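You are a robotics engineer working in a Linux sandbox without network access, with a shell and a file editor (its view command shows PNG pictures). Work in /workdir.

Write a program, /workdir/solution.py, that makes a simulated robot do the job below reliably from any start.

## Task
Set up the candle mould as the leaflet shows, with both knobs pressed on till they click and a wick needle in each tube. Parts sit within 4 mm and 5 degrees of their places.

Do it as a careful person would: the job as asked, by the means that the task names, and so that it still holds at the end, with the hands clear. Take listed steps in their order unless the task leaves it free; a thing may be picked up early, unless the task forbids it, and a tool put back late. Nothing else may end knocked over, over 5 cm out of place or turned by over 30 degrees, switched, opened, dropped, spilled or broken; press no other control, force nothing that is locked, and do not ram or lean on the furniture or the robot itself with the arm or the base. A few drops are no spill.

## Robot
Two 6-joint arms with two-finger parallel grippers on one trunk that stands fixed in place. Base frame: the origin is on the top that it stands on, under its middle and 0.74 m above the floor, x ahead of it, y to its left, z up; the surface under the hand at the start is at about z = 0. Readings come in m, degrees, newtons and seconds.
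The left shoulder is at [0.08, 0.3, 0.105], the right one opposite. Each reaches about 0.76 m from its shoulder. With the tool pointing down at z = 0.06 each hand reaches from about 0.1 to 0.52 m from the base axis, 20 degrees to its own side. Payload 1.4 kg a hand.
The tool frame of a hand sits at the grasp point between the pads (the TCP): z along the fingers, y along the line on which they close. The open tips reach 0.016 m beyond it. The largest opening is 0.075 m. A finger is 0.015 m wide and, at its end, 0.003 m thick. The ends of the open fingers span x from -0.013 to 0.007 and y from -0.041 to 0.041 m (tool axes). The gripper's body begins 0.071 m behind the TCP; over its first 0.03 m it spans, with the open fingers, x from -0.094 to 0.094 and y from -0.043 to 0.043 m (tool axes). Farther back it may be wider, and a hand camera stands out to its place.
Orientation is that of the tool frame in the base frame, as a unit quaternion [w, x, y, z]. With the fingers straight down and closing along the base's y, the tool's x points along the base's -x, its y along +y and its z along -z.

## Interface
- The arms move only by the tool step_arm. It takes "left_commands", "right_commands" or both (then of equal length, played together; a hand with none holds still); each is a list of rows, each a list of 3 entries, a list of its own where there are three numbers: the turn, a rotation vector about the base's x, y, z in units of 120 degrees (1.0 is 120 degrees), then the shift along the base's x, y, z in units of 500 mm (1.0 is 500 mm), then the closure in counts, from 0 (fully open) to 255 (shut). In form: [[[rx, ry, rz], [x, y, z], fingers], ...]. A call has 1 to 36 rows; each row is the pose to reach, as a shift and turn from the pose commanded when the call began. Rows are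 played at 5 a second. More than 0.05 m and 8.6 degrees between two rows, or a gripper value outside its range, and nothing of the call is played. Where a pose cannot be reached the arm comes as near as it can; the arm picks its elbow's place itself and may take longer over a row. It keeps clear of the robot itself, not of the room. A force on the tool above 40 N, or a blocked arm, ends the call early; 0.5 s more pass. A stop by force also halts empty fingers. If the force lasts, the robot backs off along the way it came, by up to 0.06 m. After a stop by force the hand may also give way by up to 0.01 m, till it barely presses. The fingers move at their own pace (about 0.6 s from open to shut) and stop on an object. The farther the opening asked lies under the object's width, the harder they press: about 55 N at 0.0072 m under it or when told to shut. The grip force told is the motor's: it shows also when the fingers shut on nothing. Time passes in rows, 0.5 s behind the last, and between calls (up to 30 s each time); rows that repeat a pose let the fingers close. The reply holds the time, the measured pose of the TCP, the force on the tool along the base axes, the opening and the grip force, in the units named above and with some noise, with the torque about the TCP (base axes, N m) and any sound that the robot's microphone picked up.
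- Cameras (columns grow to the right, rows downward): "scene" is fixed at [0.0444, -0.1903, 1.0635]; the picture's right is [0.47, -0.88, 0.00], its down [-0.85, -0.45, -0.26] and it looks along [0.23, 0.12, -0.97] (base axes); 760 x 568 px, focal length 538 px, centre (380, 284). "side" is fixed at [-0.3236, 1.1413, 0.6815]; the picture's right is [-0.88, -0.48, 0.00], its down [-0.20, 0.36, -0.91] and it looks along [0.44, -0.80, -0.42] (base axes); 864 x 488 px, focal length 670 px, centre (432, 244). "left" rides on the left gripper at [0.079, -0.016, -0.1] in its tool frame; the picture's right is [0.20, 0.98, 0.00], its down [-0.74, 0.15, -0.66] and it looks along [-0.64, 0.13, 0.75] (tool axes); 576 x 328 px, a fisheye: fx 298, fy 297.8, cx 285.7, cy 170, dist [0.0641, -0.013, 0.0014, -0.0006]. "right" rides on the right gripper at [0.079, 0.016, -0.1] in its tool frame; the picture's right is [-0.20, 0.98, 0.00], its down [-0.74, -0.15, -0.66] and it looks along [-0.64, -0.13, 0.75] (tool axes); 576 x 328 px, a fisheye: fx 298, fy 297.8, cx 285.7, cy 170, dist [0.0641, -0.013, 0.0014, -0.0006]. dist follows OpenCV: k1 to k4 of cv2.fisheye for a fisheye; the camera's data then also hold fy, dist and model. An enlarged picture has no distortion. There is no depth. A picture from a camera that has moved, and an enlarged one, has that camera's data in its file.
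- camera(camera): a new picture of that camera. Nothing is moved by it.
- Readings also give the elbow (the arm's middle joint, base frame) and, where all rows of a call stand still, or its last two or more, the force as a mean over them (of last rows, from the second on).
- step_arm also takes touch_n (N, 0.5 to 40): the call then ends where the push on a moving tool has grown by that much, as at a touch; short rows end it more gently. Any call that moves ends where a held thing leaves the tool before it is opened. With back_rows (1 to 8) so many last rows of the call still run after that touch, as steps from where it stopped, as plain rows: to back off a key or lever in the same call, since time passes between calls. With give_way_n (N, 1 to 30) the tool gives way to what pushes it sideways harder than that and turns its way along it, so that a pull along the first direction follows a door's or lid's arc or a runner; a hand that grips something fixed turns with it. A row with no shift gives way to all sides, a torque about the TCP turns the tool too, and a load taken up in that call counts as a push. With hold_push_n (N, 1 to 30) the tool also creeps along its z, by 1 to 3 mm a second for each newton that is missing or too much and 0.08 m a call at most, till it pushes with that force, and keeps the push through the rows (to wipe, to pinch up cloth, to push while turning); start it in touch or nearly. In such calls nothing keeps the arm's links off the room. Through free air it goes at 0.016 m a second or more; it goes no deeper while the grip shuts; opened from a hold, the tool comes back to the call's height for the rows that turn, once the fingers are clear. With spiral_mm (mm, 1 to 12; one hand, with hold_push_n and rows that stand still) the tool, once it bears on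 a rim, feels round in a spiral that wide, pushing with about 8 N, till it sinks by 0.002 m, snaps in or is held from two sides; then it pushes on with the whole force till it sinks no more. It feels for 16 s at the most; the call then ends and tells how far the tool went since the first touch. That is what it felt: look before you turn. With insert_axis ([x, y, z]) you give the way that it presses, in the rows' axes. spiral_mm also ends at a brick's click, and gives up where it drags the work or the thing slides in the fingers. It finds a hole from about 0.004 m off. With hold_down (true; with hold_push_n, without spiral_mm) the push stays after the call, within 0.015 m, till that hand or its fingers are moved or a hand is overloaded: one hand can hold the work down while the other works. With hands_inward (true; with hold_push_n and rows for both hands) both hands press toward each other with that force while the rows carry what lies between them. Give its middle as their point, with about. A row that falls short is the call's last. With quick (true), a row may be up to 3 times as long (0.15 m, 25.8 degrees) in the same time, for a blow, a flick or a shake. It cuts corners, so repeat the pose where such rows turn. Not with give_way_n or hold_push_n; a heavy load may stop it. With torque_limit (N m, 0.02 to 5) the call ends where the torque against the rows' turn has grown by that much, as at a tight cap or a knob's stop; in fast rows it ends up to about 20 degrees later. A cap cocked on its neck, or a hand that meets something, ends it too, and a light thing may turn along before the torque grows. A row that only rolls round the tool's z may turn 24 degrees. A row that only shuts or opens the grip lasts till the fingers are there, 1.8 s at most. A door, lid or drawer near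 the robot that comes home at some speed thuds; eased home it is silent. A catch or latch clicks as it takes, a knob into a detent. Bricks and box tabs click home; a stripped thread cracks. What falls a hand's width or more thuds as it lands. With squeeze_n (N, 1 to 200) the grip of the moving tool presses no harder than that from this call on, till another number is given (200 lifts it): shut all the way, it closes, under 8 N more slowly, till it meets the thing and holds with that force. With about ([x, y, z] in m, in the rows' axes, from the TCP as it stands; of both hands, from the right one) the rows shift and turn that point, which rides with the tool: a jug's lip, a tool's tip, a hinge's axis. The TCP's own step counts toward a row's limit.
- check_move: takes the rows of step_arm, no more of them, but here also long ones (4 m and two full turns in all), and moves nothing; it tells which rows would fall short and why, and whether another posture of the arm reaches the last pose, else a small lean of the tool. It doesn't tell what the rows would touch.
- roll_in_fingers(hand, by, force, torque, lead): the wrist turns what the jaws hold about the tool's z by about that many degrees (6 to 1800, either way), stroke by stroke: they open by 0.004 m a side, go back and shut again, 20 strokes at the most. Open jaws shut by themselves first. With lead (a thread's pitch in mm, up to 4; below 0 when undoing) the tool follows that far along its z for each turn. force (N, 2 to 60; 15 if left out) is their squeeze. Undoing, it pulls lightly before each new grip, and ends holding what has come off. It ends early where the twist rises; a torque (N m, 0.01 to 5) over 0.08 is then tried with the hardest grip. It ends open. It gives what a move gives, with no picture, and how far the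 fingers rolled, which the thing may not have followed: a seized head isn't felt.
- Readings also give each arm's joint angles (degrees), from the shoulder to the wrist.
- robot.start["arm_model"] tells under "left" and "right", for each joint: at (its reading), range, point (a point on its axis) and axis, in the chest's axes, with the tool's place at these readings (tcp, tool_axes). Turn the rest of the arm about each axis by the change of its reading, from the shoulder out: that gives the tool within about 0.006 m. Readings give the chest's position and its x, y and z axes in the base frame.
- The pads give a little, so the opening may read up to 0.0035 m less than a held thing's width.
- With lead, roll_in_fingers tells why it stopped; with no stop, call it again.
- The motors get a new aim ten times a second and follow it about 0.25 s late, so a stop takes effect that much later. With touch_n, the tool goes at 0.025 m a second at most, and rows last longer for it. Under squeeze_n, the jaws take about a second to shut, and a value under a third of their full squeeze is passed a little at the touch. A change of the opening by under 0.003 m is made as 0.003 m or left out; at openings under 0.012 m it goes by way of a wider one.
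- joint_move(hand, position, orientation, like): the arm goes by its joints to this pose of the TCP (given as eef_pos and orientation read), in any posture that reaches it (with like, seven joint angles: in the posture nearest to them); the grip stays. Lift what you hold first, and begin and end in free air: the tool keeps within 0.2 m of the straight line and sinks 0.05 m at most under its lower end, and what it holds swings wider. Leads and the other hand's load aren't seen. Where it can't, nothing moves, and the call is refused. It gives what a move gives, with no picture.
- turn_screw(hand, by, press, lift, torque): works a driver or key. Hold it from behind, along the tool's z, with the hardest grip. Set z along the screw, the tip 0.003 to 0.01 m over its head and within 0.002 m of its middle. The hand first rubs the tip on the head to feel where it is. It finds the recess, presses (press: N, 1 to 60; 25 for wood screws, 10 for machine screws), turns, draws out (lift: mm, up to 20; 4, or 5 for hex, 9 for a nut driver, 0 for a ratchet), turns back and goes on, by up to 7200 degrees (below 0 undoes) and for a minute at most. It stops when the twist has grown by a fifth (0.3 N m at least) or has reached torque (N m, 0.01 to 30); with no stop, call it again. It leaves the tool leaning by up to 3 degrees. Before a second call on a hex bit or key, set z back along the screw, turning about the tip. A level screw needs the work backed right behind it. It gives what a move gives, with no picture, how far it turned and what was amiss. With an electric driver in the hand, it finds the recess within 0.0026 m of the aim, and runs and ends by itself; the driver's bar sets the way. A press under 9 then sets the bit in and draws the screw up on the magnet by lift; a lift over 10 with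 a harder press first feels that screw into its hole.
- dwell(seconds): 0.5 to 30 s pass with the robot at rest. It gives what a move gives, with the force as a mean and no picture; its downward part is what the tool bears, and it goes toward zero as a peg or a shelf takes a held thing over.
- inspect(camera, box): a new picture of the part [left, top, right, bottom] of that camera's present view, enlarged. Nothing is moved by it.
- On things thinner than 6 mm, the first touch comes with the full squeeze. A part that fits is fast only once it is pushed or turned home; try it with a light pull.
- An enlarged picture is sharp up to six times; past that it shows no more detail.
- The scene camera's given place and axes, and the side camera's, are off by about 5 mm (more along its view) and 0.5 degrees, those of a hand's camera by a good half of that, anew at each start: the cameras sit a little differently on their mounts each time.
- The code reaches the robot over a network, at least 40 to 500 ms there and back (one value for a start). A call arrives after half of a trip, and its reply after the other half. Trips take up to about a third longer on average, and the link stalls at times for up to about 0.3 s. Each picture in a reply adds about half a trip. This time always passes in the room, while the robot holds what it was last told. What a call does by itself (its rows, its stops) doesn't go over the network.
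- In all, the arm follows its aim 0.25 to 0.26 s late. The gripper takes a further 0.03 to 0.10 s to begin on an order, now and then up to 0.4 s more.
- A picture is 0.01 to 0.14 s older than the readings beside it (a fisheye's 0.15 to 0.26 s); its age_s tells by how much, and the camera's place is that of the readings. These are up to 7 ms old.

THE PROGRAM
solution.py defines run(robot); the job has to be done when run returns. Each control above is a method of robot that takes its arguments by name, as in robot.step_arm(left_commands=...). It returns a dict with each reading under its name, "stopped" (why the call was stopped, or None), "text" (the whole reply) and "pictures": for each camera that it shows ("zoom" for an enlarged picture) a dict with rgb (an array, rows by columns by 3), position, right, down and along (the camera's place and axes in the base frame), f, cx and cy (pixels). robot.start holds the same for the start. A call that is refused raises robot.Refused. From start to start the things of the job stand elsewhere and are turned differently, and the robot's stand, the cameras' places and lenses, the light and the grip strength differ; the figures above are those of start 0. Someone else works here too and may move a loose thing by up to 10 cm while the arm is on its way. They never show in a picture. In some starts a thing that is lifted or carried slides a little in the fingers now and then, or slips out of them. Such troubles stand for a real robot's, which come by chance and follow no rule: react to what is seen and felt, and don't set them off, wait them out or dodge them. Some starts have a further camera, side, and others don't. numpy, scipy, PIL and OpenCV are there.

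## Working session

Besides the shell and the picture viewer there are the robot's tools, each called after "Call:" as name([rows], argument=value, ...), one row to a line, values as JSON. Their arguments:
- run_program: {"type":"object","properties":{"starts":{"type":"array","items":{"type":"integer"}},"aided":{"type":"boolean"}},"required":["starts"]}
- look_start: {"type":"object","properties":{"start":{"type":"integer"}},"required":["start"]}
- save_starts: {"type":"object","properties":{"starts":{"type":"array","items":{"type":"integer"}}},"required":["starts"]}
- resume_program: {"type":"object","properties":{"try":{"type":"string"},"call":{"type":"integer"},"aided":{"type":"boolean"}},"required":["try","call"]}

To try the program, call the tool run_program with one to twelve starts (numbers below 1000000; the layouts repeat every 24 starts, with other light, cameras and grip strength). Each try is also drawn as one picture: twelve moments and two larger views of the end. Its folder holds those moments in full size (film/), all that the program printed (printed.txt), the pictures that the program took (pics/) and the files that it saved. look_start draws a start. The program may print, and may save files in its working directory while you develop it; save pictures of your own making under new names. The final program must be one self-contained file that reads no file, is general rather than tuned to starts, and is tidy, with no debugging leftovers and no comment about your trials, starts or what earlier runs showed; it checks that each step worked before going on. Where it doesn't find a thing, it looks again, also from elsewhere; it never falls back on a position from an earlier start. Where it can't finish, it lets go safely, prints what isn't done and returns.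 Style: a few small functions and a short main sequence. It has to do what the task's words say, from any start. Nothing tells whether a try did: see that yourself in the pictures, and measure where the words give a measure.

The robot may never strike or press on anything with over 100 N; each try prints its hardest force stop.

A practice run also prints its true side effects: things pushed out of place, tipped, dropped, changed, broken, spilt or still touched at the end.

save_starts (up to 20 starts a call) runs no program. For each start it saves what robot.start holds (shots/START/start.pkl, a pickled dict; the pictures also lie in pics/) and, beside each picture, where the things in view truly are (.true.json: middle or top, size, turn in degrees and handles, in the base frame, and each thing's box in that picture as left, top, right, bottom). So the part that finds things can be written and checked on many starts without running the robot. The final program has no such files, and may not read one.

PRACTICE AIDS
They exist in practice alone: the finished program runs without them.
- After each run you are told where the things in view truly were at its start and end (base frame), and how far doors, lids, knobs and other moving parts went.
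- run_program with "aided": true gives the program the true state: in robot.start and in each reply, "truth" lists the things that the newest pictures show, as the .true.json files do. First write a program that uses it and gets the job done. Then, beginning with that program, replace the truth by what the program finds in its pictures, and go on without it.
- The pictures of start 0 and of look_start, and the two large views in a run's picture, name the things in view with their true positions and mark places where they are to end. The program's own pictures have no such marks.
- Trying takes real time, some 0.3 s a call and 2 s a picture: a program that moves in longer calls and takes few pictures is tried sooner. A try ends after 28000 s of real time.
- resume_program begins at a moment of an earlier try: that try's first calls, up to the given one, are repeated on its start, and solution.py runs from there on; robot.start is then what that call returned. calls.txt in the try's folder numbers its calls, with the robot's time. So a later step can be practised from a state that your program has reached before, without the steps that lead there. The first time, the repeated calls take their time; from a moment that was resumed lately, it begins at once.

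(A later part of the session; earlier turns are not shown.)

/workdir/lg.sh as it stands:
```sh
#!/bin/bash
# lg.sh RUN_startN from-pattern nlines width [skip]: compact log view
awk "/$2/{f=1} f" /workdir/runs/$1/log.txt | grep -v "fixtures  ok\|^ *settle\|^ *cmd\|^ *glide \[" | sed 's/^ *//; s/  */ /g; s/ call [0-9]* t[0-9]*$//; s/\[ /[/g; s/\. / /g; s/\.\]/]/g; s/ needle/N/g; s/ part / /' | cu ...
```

```bash
cd /workdir && ./lg.sh 032_start58 "look_round" 95 165 | grep -v "let_go\|look_round"
```

```text
> survey
v1 redN ok q0.87 len260 moved [0 0 0.1] [-0.1 0 -0 ] err [-5.6 -0.5 -23.6] true [-33 -81 51] yaw 146.0 tilt 118
> move_home to[0 -24 97]
> detour
= move(right cost 18.4 lean 120 at [10.7 0 41.5])to[53 -527 11]
> carry redN[-39 -81 27] move(right cost 18.4 lean 120 at [10.7 0 41.5])to[53 -527 11]
> take redN[-39 -81 27] move(right cost 18.4 lean 120 at [10.7 0 41.5])to[53 -527 11]
v2 redN ok q0.59 len358 moved [2.3 3.8 1.4] [-0.1 0.8 3.5] err [-3.2 3.3 -22.2] true [-33 -81 51] yaw 146.0 tilt 118
v2 redN ok q0.93 len440 moved [-0.1 -0 0.2] [0 -0 0] err [0 1.9 -2.1] true [-33 -81 51] yaw 146.0 tilt 118
TROUBLE the redN does not lie as planned
TROUBLE the redN does not lie as planned
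glide held [0 0 40] off [0.4 -0.2 -6.7] [-0.2 0.1 -0.1] F [-0.3 -2.6 -0.4] gap 21.1 lead 0.4 call 19
> survey
> move_home to[0 -24 97]
> detour
= move(left cost 34.2 lean 100 at [12.9 0 45.7])to[-115 -226 11]
> carry redN[-33 -79 49] move(left cost 34.2 lean 100 at [12.9 0 45.7])to[-115 -226 11]
> take redN[-33 -79 49] move(left cost 34.2 lean 100 at [12.9 0 45.7])to[-115 -226 11]
v4 redN ok q0.83 len226 moved [-1 -0.8 -0.4] [0.8 -0.1 0.3] err [-1 1.2 -2.5] true [-33 -81 51] yaw 146.0 tilt 118
** new place red wickN [333 224 97] tilt 2 nearest old 3
** new place thick mould tube [332 224 69] tilt 2 nearest old 2
glide held [-2.2 1.1 -35 ] off [6.8 -0.2 17.8] [0.4 -2.5 0.1] F [-1.8 -0.3 0 ] gap 20.5 lead 0.5 call 36
v5 redN ok q0.81 len232 moved [-0 -0.1 0.5] [-0.2 0.1 -0.1] err [-1.1 1 -2 ] true [-33 -81 51] yaw 146.0 tilt 118
** new place red wickN [333 222 97] tilt 2 nearest old 2
TROUBLE the left hand does not get to its place
TROUBLE the left hand does not get to its place
> survey
> move_home to[0 -24 97]
> detour
= move(left cost 31.5 lean -100 at [-13.6 0 49.6])to[-126 156 11]
> carry redN[-34 -80 49] move(left cost 31.5 lean -100 at [-13.6 0 49.6])to[-126 156 11]
> take redN[-34 -80 49] move(left cost 31.5 lean -100 at [-13.6 0 49.6])to[-126 156 11]
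v7 redN ok q0.56 len446 moved [-0.2 4.3 3.2] [-2.9 0.5 -1.4] err [-1.3 5.3 1.2] true [-33 -81 51] yaw 146.0 tilt 118
glide held [-0.4 3.7 -30.1] off [-0.6 -2.8 9.9] [-1.2 -0.7 -0.4] F [-2.2 0.8 2.3] gap 20.5 lead 0.9 call 70
v8 redN ok q0.57 len363 moved [0.3 -0 -0.2] [-0.2 0 -0.2] err [-1 5.3 1 ] true [-33 -81 51] yaw 146.0 tilt 118
TROUBLE the left hand does not get to its place
TROUBLE the left hand does not get to its place
> survey
> move_home to[0 -24 97]
> detour
= move(right cost 29.6 lean 130 at [9.1 0 39.8])to[53 -527 11]
> carry redN[-34 -76 52] move(right cost 29.6 lean 130 at [9.1 0 39.8])to[53 -527 11]
> take redN[-34 -76 52] move(right cost 29.6 lean 130 at [9.1 0 39.8])to[53 -527 11]
v10 redN ok q0.86 len495 moved [0.1 -3.9 -1.8] [2.3 -0.4 1.3] err [-0.9 1.4 -0.8] true [-33 -81 51] yaw 146.0 tilt 118
v11 redN ok q0.93 len451 moved [-0.2 -0 0.3] [-0.1 0 0 ] err [-1 1.3 -0.5] true [-33 -81 51] yaw 146.0 tilt 118
** new place red wickN [294 119 51] tilt 118 nearest old 2
glide held [-27.5 47.6 44 ] off [5.1 -9.4 -9.1] [0.1 0 -0 ] F [0 -1.9 -0.5] gap 2.6 lead 1.7 call 112
TROUBLE the redN does not come free
glide held [0 0 -100.1] off [-3.8 1.6 44.4] [-0.2 -0.5 0.2] F [-1 2.9 0.5] gap 2.6 lead 1.7 call 123
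** new place red wickN [264 162 31] tilt 118 nearest old 5
** new place red wickN [267 161 31] tilt 119 nearest old 2
> survey
> move_home to[0 -24 97]
> detour
= move(left cost 12.7 lean 120 at [10.7 0 41.5])to[-131 -464 11]
> carry redN[-60 -40 30] move(left cost 12.7 lean 120 at [10.7 0 41.5])to[-131 -464 11]
> take redN[-60 -40 30] move(left cost 12.7 lean 120 at [10.7 0 41.5])to[-131 -464 11]
v13 redN ok q0.69 len442 moved [-4.9 1.6 0.5] [-0 0.4 1.3] err [-1.4 0.9 -0.5] true [-63 -39 31] yaw 160.0 tilt 118
v14 redN ok q0.73 len450 moved [0.3 -0.2 0.6] [-0.2 0 -0.1] err [-1.1 0.8 0.1] true [-63 -39 31] yaw 160.0 tilt 118
> put redN[-64 -38 86] to[-131 -464 11]
v15 redN ok q0.92 len203 moved [-1 0.2 -0.4] [0.5 -0.1 0.1] err [-0.5 0.7 0 ] true [-64 -39 86] yaw 158.0 tilt 118
> lower redN[-142 -461 66]
v16 fixtures FAIL q0.00 len0 moved [0 0 0] [0 0 0] 
v16 redN ok q0.83 len213 moved [-0.6 -0.3 0.8] [-0.1 0 0.3] err [-0.9 1.3 1.4] true [-143 -463 65] yaw 11.0 tilt 80
> slide_down left 18.37 4
glide held [0 0 -12.6] off [2.9 -1 8.3] [-0.5 -0.2 0.1] F [1 -2.2 0.9] gap 2.6 lead 1.2 call 176
= True z 19.7
> release redN[-129 -468 12]
v17 fixtures FAIL q0.00 len0 moved [0 0 0] [0 0 0] 
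v17 redN ok q0.86 len496 moved [0.7 -4.1 1 ] [0.9 0 -0.8] err [-1.5 0.7 0.9] true [-129 -469 11] yaw 12.0 tilt 80
> move_home to[0 -24 97]
> carry redN[-130 -468 12] move(right cost 1.8 lean 60 at [10.5 0 104.8])to[0 -24 97]
> take redN[-130 -468 12] move(right cost 1.8 lean 60 at [10.5 0 104.8])to[0 -24 97]
v18 fixtures FAIL q0.00 len0 moved [0 0 0] [0 0 0] 
v18 redN ok q0.79 len437 moved [-0.4 -0.6 -1 ] [-1 -0.1 -0.1] err [-1.9 0.1 -0.1] true [-129 -469 11] yaw 12.0 tilt 80
v19 fixtures FAIL q0.00 len0 moved [0 0 0] [0 0 0] 
v19 redN ok q0.82 len454 moved [-0.1 0 -0.1] [-0 -0 0] err [-1.9 0.1 -0.2] true [-129 -469 11] yaw 12.0 tilt 80
> put redN[-132 -470 65] to[0 -24 97]
v20 fixtures FAIL q0.00 len0 moved [0 0 0] [0 0 0] 
v20 redN ok q0.93 len394 moved [1.2 0.2 0.2] [-0 -0.3 -1.8] err [-2 -1 0.2] true [-128 -469 66] yaw 10.0 tilt 80
> lower redN[-1 -24 185]
v21 redN ok q0.75 len456 moved [-0.7 2 -0.5] [1.9 0.8 -0.1] err [0.7 0.2 -0.1] true [-2 -23 184] yaw 144.0 tilt 1
```

```bash
cd /workdir && rm resume.txt; cat runs/02[3-8]*/printed.txt runs/030*/printed.txt | grep -v "is set up" | sed 's/row [0-9]*/row N/; s/at [0-9]* N.*//' | sort | uniq -c | sort -rn; grep -l "new place candle\|leaflet gone" runs/0[23]*/log.txt; python - <<'E'
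import scipy, numpy as np
from scipy.spatial.transform import Rotation
print(scipy.__version__, Rotation.from_matrix(np.zeros((0,3,3))).as_rotvec().shape)
E
```

```text
     23 there is no way to hold the thick tube
     11 the thick tube is not where it was
     11 no red needle is found
     10 the red needle is not seen where it was put
      6 the thick tube does not lie as planned
      6 the left arm stopped in row N (left hand): the held thing left the tool; the commanded pose is now the measured one
      5 the right arm stopped in row N (right hand): the held thing left the tool; the commanded pose is now the measured one
      5 the fingers did not get round the thick tube
      4 the plate is not where it was
      4 the knob is not where it was
      4 the knob did not click
      3 the thick tube does not sit right
      3 the left arm fell short
      2 Not in place: thick tube, slim tube, slim tube, red needle, red needle, blue needle, blue needle
      1 there is no way to hold the knob
      1 the slim tube did not go down
      1 the right arm stopped in row N (right hand): the force on the tool passed its limit 
      1 the right arm fell short
      1 the red needle is not where it was
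      1 the red needle does not sit right
      1 the red needle did not go down
      1 the left hand does not get to its place
      1 the knob does not lie as planned
      1 the knob did not go down
      1 the fingers did not get round the knob
      1 Not in place: thick tube, thick tube, slim tube, slim tube, red needle, red needle, blue needle, blue needle
      1 Not in place: red needle, blue needle, blue needle
runs/024_start17/log.txt
runs/025_start37/log.txt
runs/027_start61/log.txt
runs/030_start85/log.txt
runs/030_start89/log.txt
1.16.1 (0, 3)
```

```bash
cd /workdir; ls; wc -l src/*; cat mk.sh; cat ed.py
```

```text
ba.py
ba2.py
cache
calib.pkl
calib2.pkl
cam3.pkl
core0.py
dev.py
ed.py
exp1.py
exp2.py
exp3.py
exp4.py
exp5.py
exp6.py
exp7.py
exp8.py
fr.py
hooks.py
kin0.py
km.py
km2.py
km3.py
leads.py
lg.sh
looks.py
mk.sh
mont.py
pics
presses.py
rp.py
runs
shots
solution.py
src
src_v0
src_v1
src_v2
src_v3
src_v4
src_v5
start0
sur.py
sv.py
t.py
t2.py
t8.py
t8b.py
t_d2.py
t_drop.py
t_hand.py
t_knob.py
t_leaf.py
t_leaf2.py
t_leaf3.py
t_leaf4.py
t_nbv.py
t_nest.py
t_tube.py
tp.py
tr.sh
track.pkl
truth.py
ts.py
tv.py
vw.py
  297 src/a_geometry.py
  191 src/b_vision.py
  149 src/c_kinematics.py
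  212 src/d_search.py
  153 src/e_arm.py
  228 src/f_world.py
  125 src/g_plan.py
  120 src/h_travel.py
  304 src/i_job.py
 1779 total
#!/bin/bash
cd /workdir; cat src/[a-z]_*.py > solution.py; [ "$1" = final ] || cat hooks.py >> solution.py; python -c "import ast;ast.parse(open('solution.py').read())" && wc -l solution.py
def sub(p,a,b):
    s=open(p).read();assert a in s,(p,a);open(p,'w').write(s.replace(a,b))
def cut(p,a,b,new):
    s=open(p).read();i=s.index(a);j=s.index(b,i) if b else len(s);open(p,'w').write(s[:i]+new+s[j:])
G,V,K,S,A,W,P,T,J=['/workdir/src/'+n+'.py' for n in 'a_geometry b_vision c_kinematics d_search e_arm f_world g_plan h_travel i_job'.split()]
H='/workdir/hooks.py'
```

```bash
cd /workdir; cat src/a_geometry.py src/b_vision.py
```

```text
"""Sets up the candle mould: rack plate, two knobs, four tubes, four wick needles.

Lengths are in mm and poses are 4 x 4 matrices in the base frame. Each thing is a list of boxes and
cones; these shapes are fitted to the edges in the pictures and are the obstacles for the planner.
"""
from contextlib import suppress

import cv2
import numpy as np
from scipy.linalg import block_diag
from scipy.spatial.transform import Rotation

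X, Y, Z = np.eye(3)


# ---------------------------------------------------------------- poses

def pose(place=(0, 0, 0), axes=np.eye(3)):
    place, axes = np.asarray(place, float), np.asarray(axes, float)
    result = np.zeros(np.broadcast_shapes(place.shape[:-1], axes.shape[:-2]) + (4, 4))
    result[..., :3, :3], result[..., :3, 3], result[..., 3, 3] = axes, place, 1
    return result


def shift(x=0, y=0, z=0):
    return pose(np.stack(np.broadcast_arrays(x, y, z), -1))


def turn(axis, degrees):
    angle = np.radians(degrees)
    i, j = (axis + 1) % 3, (axis + 2) % 3
    result = np.tile(np.eye(4), np.shape(angle) + (1, 1))
    result[..., i, i] = result[..., j, j] = np.cos(angle)
    result[..., j, i], result[..., i, j] = np.sin(angle), -np.sin(angle)
    return result


def inverse(frame):
    axes = np.swapaxes(frame[..., :3, :3], -1, -2)
    return pose(-(axes @ frame[..., :3, 3:])[..., 0], axes)


def apply(frame, points):
    return np.asarray(points, float) @ np.swapaxes(frame[..., :3, :3], -1, -2) + (
        frame[..., :3, 3] if np.ndim(points) == 1 else frame[..., None, :3, 3])


def length(vectors):
    return np.linalg.norm(vectors, axis=-1)


def unit(vectors):
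    return vectors / (length(vectors)[..., None] + 1e-12)


def twisted(frame, twist, pivot):
    """The frame, turned about the pivot by twist[3:] (radians) and shifted by twist[:3]."""
    spin = Rotation.from_rotvec(twist[..., 3:]).as_matrix()
    return pose(pivot + twist[..., :3] - spin @ pivot, spin) @ frame


def twist_between(start, end):
    spin = Rotation.from_matrix((end @ inverse(start))[..., :3, :3]).as_rotvec()
    return np.concatenate([(end - start)[..., :3, 3], spin], -1)


def along(direction, place):
    """A pose whose z is the direction, with its y level."""
    z = unit(np.asarray(direction, float))
    y = unit(np.cross(Z, z)) if abs(z[2]) < 0.99999 else Y
    return pose(place, np.c_[np.cross(y, z), y, z])


# ---------------------------------------------------------------- shapes

TABLE, WOOD, PALE, GREEN, BLACK, HOLE, BORE, RED, BLUE, WHITE, CORK, STEEL, UNKNOWN = range(13)
# each colour against the table's, in log units: brightness, red over green, green over blue, and their spreads
TONES = np.array([[0, 0, 0, 0.2, 0.022, 0.025], [0.08, 0.19, 0.2, 0.27, 0.04, 0.06],
                  [0.47, 0.06, 0.15, 0.2, 0.05, 0.055], [-0.36, -0.15, -0.06, 0.2, 0.03, 0.03],
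                  [-0.6, -0.06, -0.09, 0.17, 0.025, 0.03], [-1.2, -0.09, -0.08, 0.3, 0.07, 0.07],
                  [-0.56, -0.01, -0.04, 0.3, 0.07, 0.07], [-0.22, 0.62, -0.04, 0.25, 0.2, 0.05],
                  [-0.14, -0.29, -0.49, 0.22, 0.07, 0.08], [0.7, -0.07, -0.06, 0.28, 0.045, 0.055],
                  [0.2, 0.15, 0.18, 0.28, 0.07, 0.07], [0.1, -0.07, -0.07, 0.4, 0.03, 0.035],
                  [-0.5, -0.1, -0.15, 0.3, 0.05, 0.05]], np.float32)
TONE_MIX = np.array([[1 / 3, 1, 0], [1 / 3, -1, 1], [1 / 3, 0, -1]], np.float32)

# a finger in the tool's axes, as (z, least x, most x, thickness)
FINGER = [(-72, -96, 10, 29), (-58, -92, 9, 29), (-40, -50, 8, 16.5), (-16, -30, 6.7, 8.6), (16, -5.6, 5.4, 2.9)]


def loft(sections, colour, round_=False):
    """Solids that join the given level sections: (z, middle x, middle y, half width in x, half width in y)."""
    return [np.r_[low, high, round_, colour] for low, high in zip(sections, sections[1:]) if high[0] > low[0]]


def box(x, y, z0, z1, half_x, half_y, colour):
    return loft([(z, x, y, half_x, half_y) for z in (z0, z1)], colour)


def lathe(profile, colour, x=0, y=0):
    """Cones round an upright axis, through the given (height, radius) pairs."""
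    return loft([(z, x, y, radius, radius) for z, radius in profile], colour, True)


def discs(places, z, radius, colour):
    return [row for x, y in places for row in lathe([(z - 0.2, radius), (z + 0.2, radius)], colour, x, y)]


def tube_shape(radius):
    return (lathe([(0, 3), (28.5, radius), (118, radius)], STEEL)
            + discs([(0, 0)], 118, radius - 2.5, HOLE))


def needle_shape(radius, colour):
    return (lathe([(0, 1), (5, 2), (75.5, 2)], WHITE)
            + lathe([(75.5, radius - 6.7), (78.2, radius - 4.2), (85, radius - 4.2)], CORK)
            + lathe([(85, radius), (89, radius), (89, 7.4), (105, 7.4), (108, 6)], colour))


def holder_shape(x, y):
    return box(x, y, 0, 8, 58, 72, GREEN) + box(x, y, 8, 50, 58, 58, GREEN)


def finger_shape(gap, colour, sections=FINGER):
    return [row for side in (-1, 1) for row in loft(
        [(z, (back + front) / 2, side * (gap + thick) / 2, (front - back) / 2, thick / 2)
         for z, back, front, thick in sections], colour)]


PEG_Y, THICK_Y, SLIM_Y = 108, 24, 69
POST_TOP, PEG_TOP, PLATE_TOP, TUBE_FOOT, NEST_FLOOR = 75, 100, 87, 10, 8
THICK_NESTS, SLIM_NESTS = [(43, 228), (43, 292)], [(-21, 228), (-21, 292)]
NEEDLE_NESTS = [(x, y) for x in (18, 82) for y in (-292, -228)]
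SHAPES = {
    'base': box(0, 0, 0, 8, 40, 145, WOOD) + box(0, 0, 8, 20, 30, 125, WOOD)
    + discs([(0, y) for y in (-SLIM_Y, -THICK_Y, THICK_Y, SLIM_Y)], 20, 7, HOLE)
    + [row for y in (-PEG_Y, PEG_Y) for row in box(0, y, 20, POST_TOP, 21.5, 10.5, WOOD)
       + lathe([(POST_TOP, 4), (PEG_TOP - 3, 4), (PEG_TOP, 2.7)], PALE, 0, y)],
    'tube holder': holder_shape(11, 260) + discs(THICK_NESTS, 50, 17, HOLE) + discs(SLIM_NESTS, 50, 13.5, HOLE),
    'needle holder': holder_shape(50, -260) + discs(NEEDLE_NESTS, 50, 3.3, HOLE),
    'plate rest': box(-102, -47, 0, 11.5, 32, 6, GREEN) + box(-102, 47, 0, 11.5, 32, 6, GREEN)
    + box(-102, 0, 0, 3, 8, 41, GREEN),
    'leaflet': loft([(0, -95, 0, 1.5, 210), (120, -27.5, 0, 1.5, 210), (265, 54, 0, 1.5, 210)], WHITE)
    + loft([(0, 2, 0, 94, 208), (240, 45, 0, 1, 208)], UNKNOWN),
    'plate': box(0, 0, 0, 12, 24, 125, PALE) + discs([(0, -PEG_Y), (0, PEG_Y)], 12, 4.4, BORE)
    + discs([(0, -THICK_Y), (0, THICK_Y)], 12, 16.1, BORE) + discs([(0, -SLIM_Y), (0, SLIM_Y)], 12, 12.6, BORE),
    'knob': lathe([(0, 8.7), (15.5, 8.7), (15.5, 12.9), (25.5, 12.9), (30, 8.5)], BLACK)
    + discs([(0, 0)], 0, 4, HOLE),
    'thick tube': tube_shape(15.5),
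    'slim tube': tube_shape(12),
    'red needle': needle_shape(16.5, RED),
    'blue needle': needle_shape(13, BLUE),
}
FIXTURES = ['base', 'tube holder', 'needle holder', 'plate rest']
SHAPES['fixtures'] = [row for name in FIXTURES for row in SHAPES[name]]
CORNERS = np.array([[-1, -1], [1, -1], [1, 1], [-1, 1]])


class Thing:
    """A shape at a pose."""

    def __init__(self, name, frame, shape=None):
        self.name, self.frame = name, frame
        self.shape = np.array(SHAPES[name] if shape is None else shape, float)
        self.low, self.high = self.shape[:, :5], self.shape[:, 5:10]
        self.round, self.colour = self.shape[:, 10] > 0, self.shape[:, 11].astype(int)
        self.slope = (self.high - self.low) / (self.high - self.low)[:, :1]
        ends = np.vstack([self.low, self.high])
        self.least = np.r_[(ends[:, 1:3] - ends[:, 3:]).min(0), ends[:, 0].min()]
        self.most = np.r_[(ends[:, 1:3] + ends[:, 3:]).max(0), ends[:, 0].max()]
        self.spacing = np.clip(length(self.most - self.least) / 80, 1.2, 4)

    def at(self, frame):
        return Thing(self.name, frame, self.shape)

    @property
    def middle(self):
        return apply(self.frame, (self.least + self.most) / 2)

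    @property
    def axis(self):
        return self.frame[:3, 2]

    def distance(self, points, beyond=1e3):
        """Signed distance of the points from the surface; only a lower bound where it is over beyond."""
        local = apply(inverse(self.frame), points)
        result = np.maximum(self.least - local, local - self.most).max(-1)
        near, solid = result < beyond, self.high[:, 0] - self.low[:, 0] > 0.5
        low, high, slope, round_ = self.low[solid], self.high[solid], self.slope[solid], self.round[solid]
        x, y, z = local[near].T[..., None]
        rise = np.clip(z, low[:, 0], high[:, 0]) - low[:, 0]
        mid_x, mid_y, half_x, half_y = (low[:, k] + slope[:, k] * rise for k in range(1, 5))
        dx, dy = abs(x - mid_x), abs(y - mid_y)
        gaps = ((np.where(round_, np.hypot(dx, dy), dx) - half_x) / np.hypot(1, abs(slope[:, 1]) + abs(slope[:, 3])),
                np.where(round_, -1e3, dy - half_y), np.maximum(low[:, 0] - z, z - high[:, 0]))
        outside = np.sqrt(sum(np.maximum(gap, 0) ** 2 for gap in gaps))
        result[near] = (outside + np.minimum(np.maximum(np.maximum(*gaps[:2]), gaps[2]), 0)).min(-1)
        return result

    def hit(self, eye, rays):
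        """For each ray: the distance to the thing, the colour there and the upward part of the normal.

        Seen at a glancing angle, a hole shows its wall and is not dark.
        """
        start, way = apply(inverse(self.frame), eye), rays @ self.frame[:3, :3] + 1e-9
        level = self.low + self.slope * (start[2] - self.low[:, :1])
        offset, ones = start[:2] - level[:, 1:3], np.ones((len(level), 1))
        normals = np.array([sign * ones * Z for sign in (-1, 1)] + [
            sign * np.eye(3)[k] - (sign * self.slope[:, 1 + k] + self.slope[:, 3 + k])[:, None] * Z
            for k in (0, 1) for sign in (-1, 1)])
        room = np.array([start[2] - self.low[:, 0], self.high[:, 0] - start[2]]
                        + [level[:, 3 + k] - sign * offset[:, k] for k in (0, 1) for sign in (-1, 1)])
        rate = way @ normals.transpose(0, 2, 1)
        cuts = room[:, None] / rate
        growth, radius = way[:, 2:] * self.slope[:, 3], level[:, 3]
        qa = (way[:, :2] ** 2).sum(1)[:, None] - growth ** 2 + 1e-12
        qb = way[:, :2] @ offset.T - radius * growth
        root = qb * qb - qa * ((offset ** 2).sum(1) - radius ** 2)
        enter, leave = ((-qb + sign * np.sqrt(np.maximum(root, 0))) / qa for sign in (-1, 1))
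        enter = np.where(~self.round | ((qa < 0) & (growth < 0)), -1e9, np.where(root < 0, 1e9, enter))
        leave = np.where(~self.round | ((qa < 0) & (growth > 0)), 1e9, leave)
        entries = np.r_[np.where(rate < 0, cuts, -1e9), enter[None]]
        near, face = entries.max(0), entries.argmax(0)
        near[(near > np.minimum(np.where(rate > 0, cuts, 1e9).min(0), leave)) | (near < 0)] = 1e6
        rows, first = np.arange(len(rays)), near.argmin(1)
        near, face = near[rows, first], face[rows, first]
        outward = np.c_[unit(offset[first] + way[:, :2] * near[:, None]), -self.slope[first, 3]]
        normal = unit(np.where(face[:, None] == 6, outward, normals[face % 6, first]))
        colour = self.colour[first]
        return near, np.where((colour == HOLE) & (abs(way[:, 2]) < 0.25), STEEL, colour), normal @ self.frame[2, :3]

    def outline(self, eye, spacing):
        """Points on the thing's edges and silhouettes as seen from the eye, and their tangents."""
        eye, lines, rings = apply(inverse(self.frame), eye), [], set()
        for low, high, slope, round_ in zip(self.low, self.high, self.slope, self.round):
            sides = CORNERS
            if round_:
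                rings |= {tuple(high), tuple(low if high[0] - low[0] > 0.5 else high)}
                away = eye[:2] - low[1:3]
                ratio = (low[3] + slope[3] * (eye[2] - low[0])) / (length(away) + 1e-9)
                if abs(ratio) >= 1 or high[0] - low[0] < 2:
                    continue
                angle = np.arctan2(away[1], away[0]) + np.array([-1, 1]) * np.arccos(ratio)
                sides = np.c_[np.cos(angle), np.sin(angle)]
            foot, top = (np.c_[end[1:3] + sides * end[3:], np.full(len(sides), end[0])] for end in (low, high))
            lines += zip(foot, top)
            if not round_:
                lines += [*zip(foot, np.roll(foot, 1, 0)), *zip(top, np.roll(top, 1, 0))]
        points, tangents = [], []
        for start, end in lines:
            count = max(int(length(end - start) / spacing), 1)
            points.append(start + np.outer((np.arange(count) + 0.5) / count, end - start))
            tangents.append(np.tile(unit(end - start), (count, 1)))
        for z, x, y, radius, _ in sorted(rings):
            angle = np.linspace(0, 2 * np.pi, int(8 * radius / spacing) + 6, endpoint=False)
            points.append(np.c_[x + radius * np.cos(angle), y + radius * np.sin(angle), z + 0 * angle])
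            tangents.append(np.c_[-np.sin(angle), np.cos(angle), 0 * angle])
        return apply(self.frame, np.vstack(points)), np.vstack(tangents) @ self.frame[:3, :3].T

    def balls(self):
        """Middles and radii of balls that roughly fill the shape, in its own axes."""
        balls = []
        for low, high in zip(self.low, self.high):
            if high[0] - low[0] > 0.5:
                radius = min(low[3] + high[3], low[4] + high[4], max(high[0] - low[0], 6)) / 2
                count = int(np.ceil((high[0] - low[0]) / max(1.5 * radius, 5)))
                for z, x, y, half_x, half_y in low + np.outer((np.arange(count) + 0.5) / count, high - low):
                    size = min(half_x, half_y, radius * 1.3)
                    across = [np.linspace(size - half, half - size, int(np.ceil((half - size) / max(size, 3))) + 1)
                              for half in (half_x, half_y)]
                    spots = np.array([(dx, dy) for dx in across[0] for dy in across[1]])
                    if high[3] == high[4]:
                        spots *= np.minimum((half_x - size) / (length(spots) + 1e-9), 1)[:, None]
                    balls += [(x + dx, y + dy, z, size) for dx, dy in spots]
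        return np.array(balls)


def batches(rows, size):
    return [rows[start:start + size] for start in range(0, len(rows), size)]


def cast(things, eye, rays):
    """Distance, colour, shade and index of the first thing on each ray; the table's index is -1."""
    near = np.where(rays[:, 2] < -1e-5, -eye[2] / np.minimum(rays[:, 2], -1e-5), 1e5)
    colour, upward, which = np.full(len(rays), TABLE), np.ones(len(rays)), np.full(len(rays), -1)
    for index, thing in enumerate(things):
        close = length(np.cross(rays, thing.middle - eye)) < length(thing.most - thing.least) / 2
        for rows in batches(np.flatnonzero(close), 3000):
            distance, own, normal = thing.hit(eye, rays[rows])
            first = distance < np.minimum(near[rows], 1e5)
            rows = rows[first]
            near[rows], colour[rows], upward[rows], which[rows] = distance[first], own[first], normal[first], index
    return near, colour, 0.27 * (upward - 1), which


def unhidden(things, eye, points):
    return cast(things, eye, unit(points - eye))[0] > length(points - eye) - 3


# ---------------------------------------------------------------- fitting shapes to pictures

class View:
    """An undistorted picture and the pose of its camera."""

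    def __init__(self, picture):
        self.rgb, self.f = picture['rgb'], picture['f']
        self.centre = np.array([picture['cx'], picture['cy']]) - 0.5
        self.size = np.array(self.rgb.shape[1::-1])
        axes = np.array([picture[name] for name in ('right', 'down', 'along')]).T
        self.frame = pose(1000 * np.asarray(picture['position']), Rotation.from_matrix(axes).as_matrix())
        self.tone = np.log(self.rgb.astype(np.float32) + 25)

    @property
    def eye(self):
        return self.frame[:3, 3]

    def project(self, points):
        local = apply(inverse(self.frame), points)
        return self.centre + self.f * local[..., :2] / np.maximum(local[..., 2:], 1)

    def rays(self, pixels):
        return unit(np.c_[(pixels - self.centre) / self.f, np.ones(len(pixels))]) @ self.frame[:3, :3].T

    def shows(self, pixels, border=4):
        return ((pixels > border) & (pixels < self.size - 1 - border)).all(-1)

    def slopes(self, pixels, blur):
        """The gradients along columns and rows at these pixels, as the height of the step that they stand for."""
        margin = 3 * blur + 2
        low = np.clip(pixels.min((0, 1)) - margin, 0, self.size - 8).astype(int)
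        high = np.maximum(pixels.max((0, 1)) + margin, low + 8).astype(int)
        soft = cv2.GaussianBlur(self.tone[low[1]:high[1], low[0]:high[0]], (0, 0), blur)
        return [sample(cv2.Sobel(soft, -1, *order, scale=np.hypot(blur, 1) * 2.5 / 8), pixels - low)
                for order in ((1, 0), (0, 1))]


def sample(image, pixels):
    return cv2.remap(image, pixels.astype(np.float32), None, cv2.INTER_LINEAR)


class Edges:
    """The edges of some things that a view should show, each with the change of colour across it.

    That change is unsure on shiny steel and against the leaflet or the room; there any change counts.
    """

    def __init__(self, view, things, others, spacing):
        outlines = [thing.outline(view.eye, spacing) for thing in things]
        points, tangents = (np.vstack(part) for part in zip(*outlines))
        pixels = view.project(points)
        inside = view.shows(pixels) & ((points - view.eye) @ view.frame[:3, 2] > 25)
        points, tangents, pixels = points[inside], tangents[inside], pixels[inside]
        normals = unit(view.project(points + 0.1 * tangents) - pixels) @ [[0, 1], [-1, 0]]
        depth = length(points - view.eye)
        beside = np.maximum(1.2 * depth / view.f, 0.45)
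        step = normals * (beside * view.f / depth)[:, None]
        rays = view.rays(np.vstack([pixels - step, pixels + step]))
        near, colour, shade, which = (part.reshape(2, -1) for part in cast(things + others, view.eye, rays))
        contrast = np.diff(TONES[colour, :3] @ np.linalg.inv(TONE_MIX) + shade[..., None], axis=0)[0]
        own = (which >= 0) & (which < len(things))
        beyond = length(view.eye + rays.reshape(2, -1, 3) * near[..., None] - 300 * X) > 600
        unsure = ((colour == STEEL) | (~own & ((colour == WHITE) | beyond))).any(0) & (colour != HOLE).all(0)
        clear = np.where(unsure, (colour[0] != colour[1]) | (abs(near[0] - near[1]) > 15), length(contrast) > 0.15)
        in_front = near.min(0) > depth - np.where(own.all(0), 5, 10.5 * np.sqrt(beside))
        keep = clear & in_front & own.any(0) & (colour != UNKNOWN).all(0)
        self.view, self.points, self.normals = view, points[keep], normals[keep].astype(np.float32)
        self.contrast, self.unsure = unit(contrast[keep]).astype(np.float32), unsure[keep]
        self.weight = np.where(unsure, 1, np.clip(length(contrast) / 0.6, 0.3, 1))[keep]

    def strength(self, pixels, blur):
        """How well the picture shows each edge at these pixels (trials by edges)."""
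        across = sum(slope * self.normals[:, axis, None] for axis, slope in enumerate(self.view.slopes(pixels, blur)))
        return np.where(self.unsure, length(across), (across * self.contrast).sum(-1))

    def motion(self, twists, pivot):
        """How each of the twists moves the edges in the picture."""
        moves = twists[:, None, :3] + np.cross(twists[:, None, 3:], self.points - pivot)
        return (self.view.project(self.points + moves * 0.01) - self.view.project(self.points)) / 0.01


def rough_search(edges, freedom, pivot, trials):
    """The mix of the freedom's twists that lays the edges best on the picture, by annealed sampling."""
    random = np.random.default_rng(0)
    pixels, motion = edges.view.project(edges.points), edges.motion(freedom, pivot)
    sway = np.sqrt((motion ** 2).sum(-1).mean(-1))
    tries = random.normal(size=(trials, len(freedom))) * 1.2
    tries[0] = 0

    def scores(mixes):
        strength = edges.strength(pixels + np.tensordot(mixes, motion, 1), blur)
        return strength / (abs(strength) + 0.25) @ edges.weight / edges.weight.sum() - 0.004 * (mixes ** 2).sum(1)

    for blur in [size for size in (8, 5, 3, 2) if size < length(sway) / 2] + [1.2, 1.2]:
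        best = tries[np.argsort(-np.hstack([scores(batch) for batch in batches(tries, 700)]))[:24]]
        spread = np.minimum(blur / (sway + 1e-9), 1) * random.choice([0.25, 0.6], (600, 1))
        tries = np.vstack([best, best[np.arange(600) ** 2 * 24 // 600 ** 2] + random.normal(size=spread.shape) * spread])
    return best[0]


def nearest_edges(edges, pixels, reach):
    """For each edge, the offset along its normal of the best step in the picture, and that step's height."""
    offsets = np.arange(-reach - 1, reach + 1.1, 0.5)
    strength = edges.strength(pixels + offsets[:, None, None] * edges.normals, 0.9)
    before, middle, after = strength[:-2], strength[1:-1], strength[2:]
    peaks = np.where((middle > before) & (middle >= after), np.maximum(middle, 0), 0)
    nearness = np.exp(-0.5 * (offsets[1:-1, None] / reach) ** 2)
    best = (peaks / (peaks + 0.3) * nearness).argmax(0), np.arange(len(pixels))
    bend = np.minimum(before[best] - 2 * middle[best] + after[best], -1e-6)
    return offsets[1:-1][best[0]] + np.clip(0.25 * (before[best] - after[best]) / bend, -0.3, 0.3), peaks[best]


class Fit:
    """Moves some things together, by a mix of the freedom's twists, till their edges lie on the view's.

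    motion is the move found, quality the share of edges that the picture bears out, seen the length of edge
    in view, and information the inverse covariance of the mix as the picture alone gives it.
    """

    def __init__(self, view, things, others, freedom, pivot, spacing=3, trials=2000):
        self.mix, self.information = np.zeros(len(freedom)), np.zeros((len(freedom),) * 2)
        self.motion, self.quality, self.seen = np.eye(4), 0, 0
        for stage, reaches in enumerate(([], [5, 3], [3, 2, 2, 1.5])):
            placed = [thing.at(self.motion @ thing.frame) for thing in things]
            self.edges = edges = Edges(view, placed, others, spacing * (1.6 if stage == 0 else 1))
            if len(edges.points) < 8:
                return
            if stage == 0 and trials:
                self.mix = rough_search(edges, freedom, pivot, trials)
            start, pixels = self.mix, view.project(edges.points)
            motion = edges.motion(freedom, apply(self.motion, pivot))
            jacobian = (motion * edges.normals).sum(-1).T
            for reach in reaches:
                offset, height = nearest_edges(edges, pixels + np.tensordot(self.mix - start, motion, 1), reach)
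                weight = edges.weight * height / (height + 0.15) / (1 + (2.5 * offset / reach) ** 2) ** 2
                self.information = jacobian.T * weight @ jacobian
                self.mix = self.mix + np.linalg.solve(self.information + np.eye(len(freedom)),
                                                      jacobian.T * weight @ offset - self.mix)
            self.motion = twisted(np.eye(4), self.mix @ freedom, pivot)
        self.found = (abs(offset) < 1.3) & (height > 0.1)
        self.quality, self.seen = np.average(self.found, weights=edges.weight), edges.weight.sum() * spacing


def freedom(place, degrees, axes=np.eye(3)):
    """Twists as large as the expected errors of a pose: shifts along the axes and turns about them."""
    sizes = np.r_[np.broadcast_to(place, 3), np.radians(np.broadcast_to(degrees, 3))]
    return (np.kron(np.eye(2), axes.T) * sizes[:, None])[sizes > 0]


class Belief:
    """All that is known only roughly, as one Gaussian. Each unknown is scaled to a first spread of one."""

    def __init__(self):
        self.mean, self.spread = np.zeros(0), np.zeros((0, 0))

    def block(self, size):
        """Adds so many unknowns and tells where they stand."""
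        self.mean, self.spread = np.r_[self.mean, np.zeros(size)], block_diag(self.spread, np.eye(size))
        return slice(len(self.mean) - size, len(self.mean))

    def forget(self, block, keep=0):
        scale = np.ones(len(self.mean))
        scale[block] = keep
        self.mean, self.spread = self.mean * scale, self.spread * np.outer(scale, scale) + np.diag(1 - scale ** 2)

    def observe(self, view, cameras, places, shape, others, needed=0.5, slack=freedom(0.15, 0.05), trials=2000):
        """Learns from the edges of a shape in a view, and tells how well they fit (0 if not as well as needed).

        cameras and places give the poses of the camera and of the shape for any values of the unknowns,
        and others gives the things round about.
        """
        prior = self.mean
        for count in (trials, 0):
            states = self.mean + 1e-3 * np.eye(len(prior) + 1, len(prior), -1)
            eyes, frames = np.broadcast_arrays(cameras(states), places(states), states[:, :1, None])[:2]
            view.frame, thing = eyes[0], Thing('sought', frames[0], shape)
            pivot = shift(*thing.middle)
            effect = 1e3 * twist_between(pivot, (eyes[0] @ inverse(eyes) @ frames @ inverse(frames[0]) @ pivot)[1:])
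            room = np.linalg.cholesky(effect.T @ self.spread @ effect + slack.T @ slack).T
            fit = Fit(view, [thing], others(), room, thing.middle, thing.spacing, count)
            if fit.quality < needed * (0.7 if count else 1):
                self.mean, view.frame = prior, cameras(prior)
                return 0
            effect, trust = effect @ np.linalg.inv(room), fit.information / 5
            gain = self.spread @ effect @ np.linalg.inv(trust + np.eye(6))
            self.mean = prior + gain @ ((trust + np.eye(6) / 5) @ fit.mix - trust @ ((prior - self.mean) @ effect))
        spread = self.spread - gain @ trust @ effect.T @ self.spread
        self.spread, view.frame = (spread + spread.T) / 2, cameras(self.mean)
        return fit.quality
```

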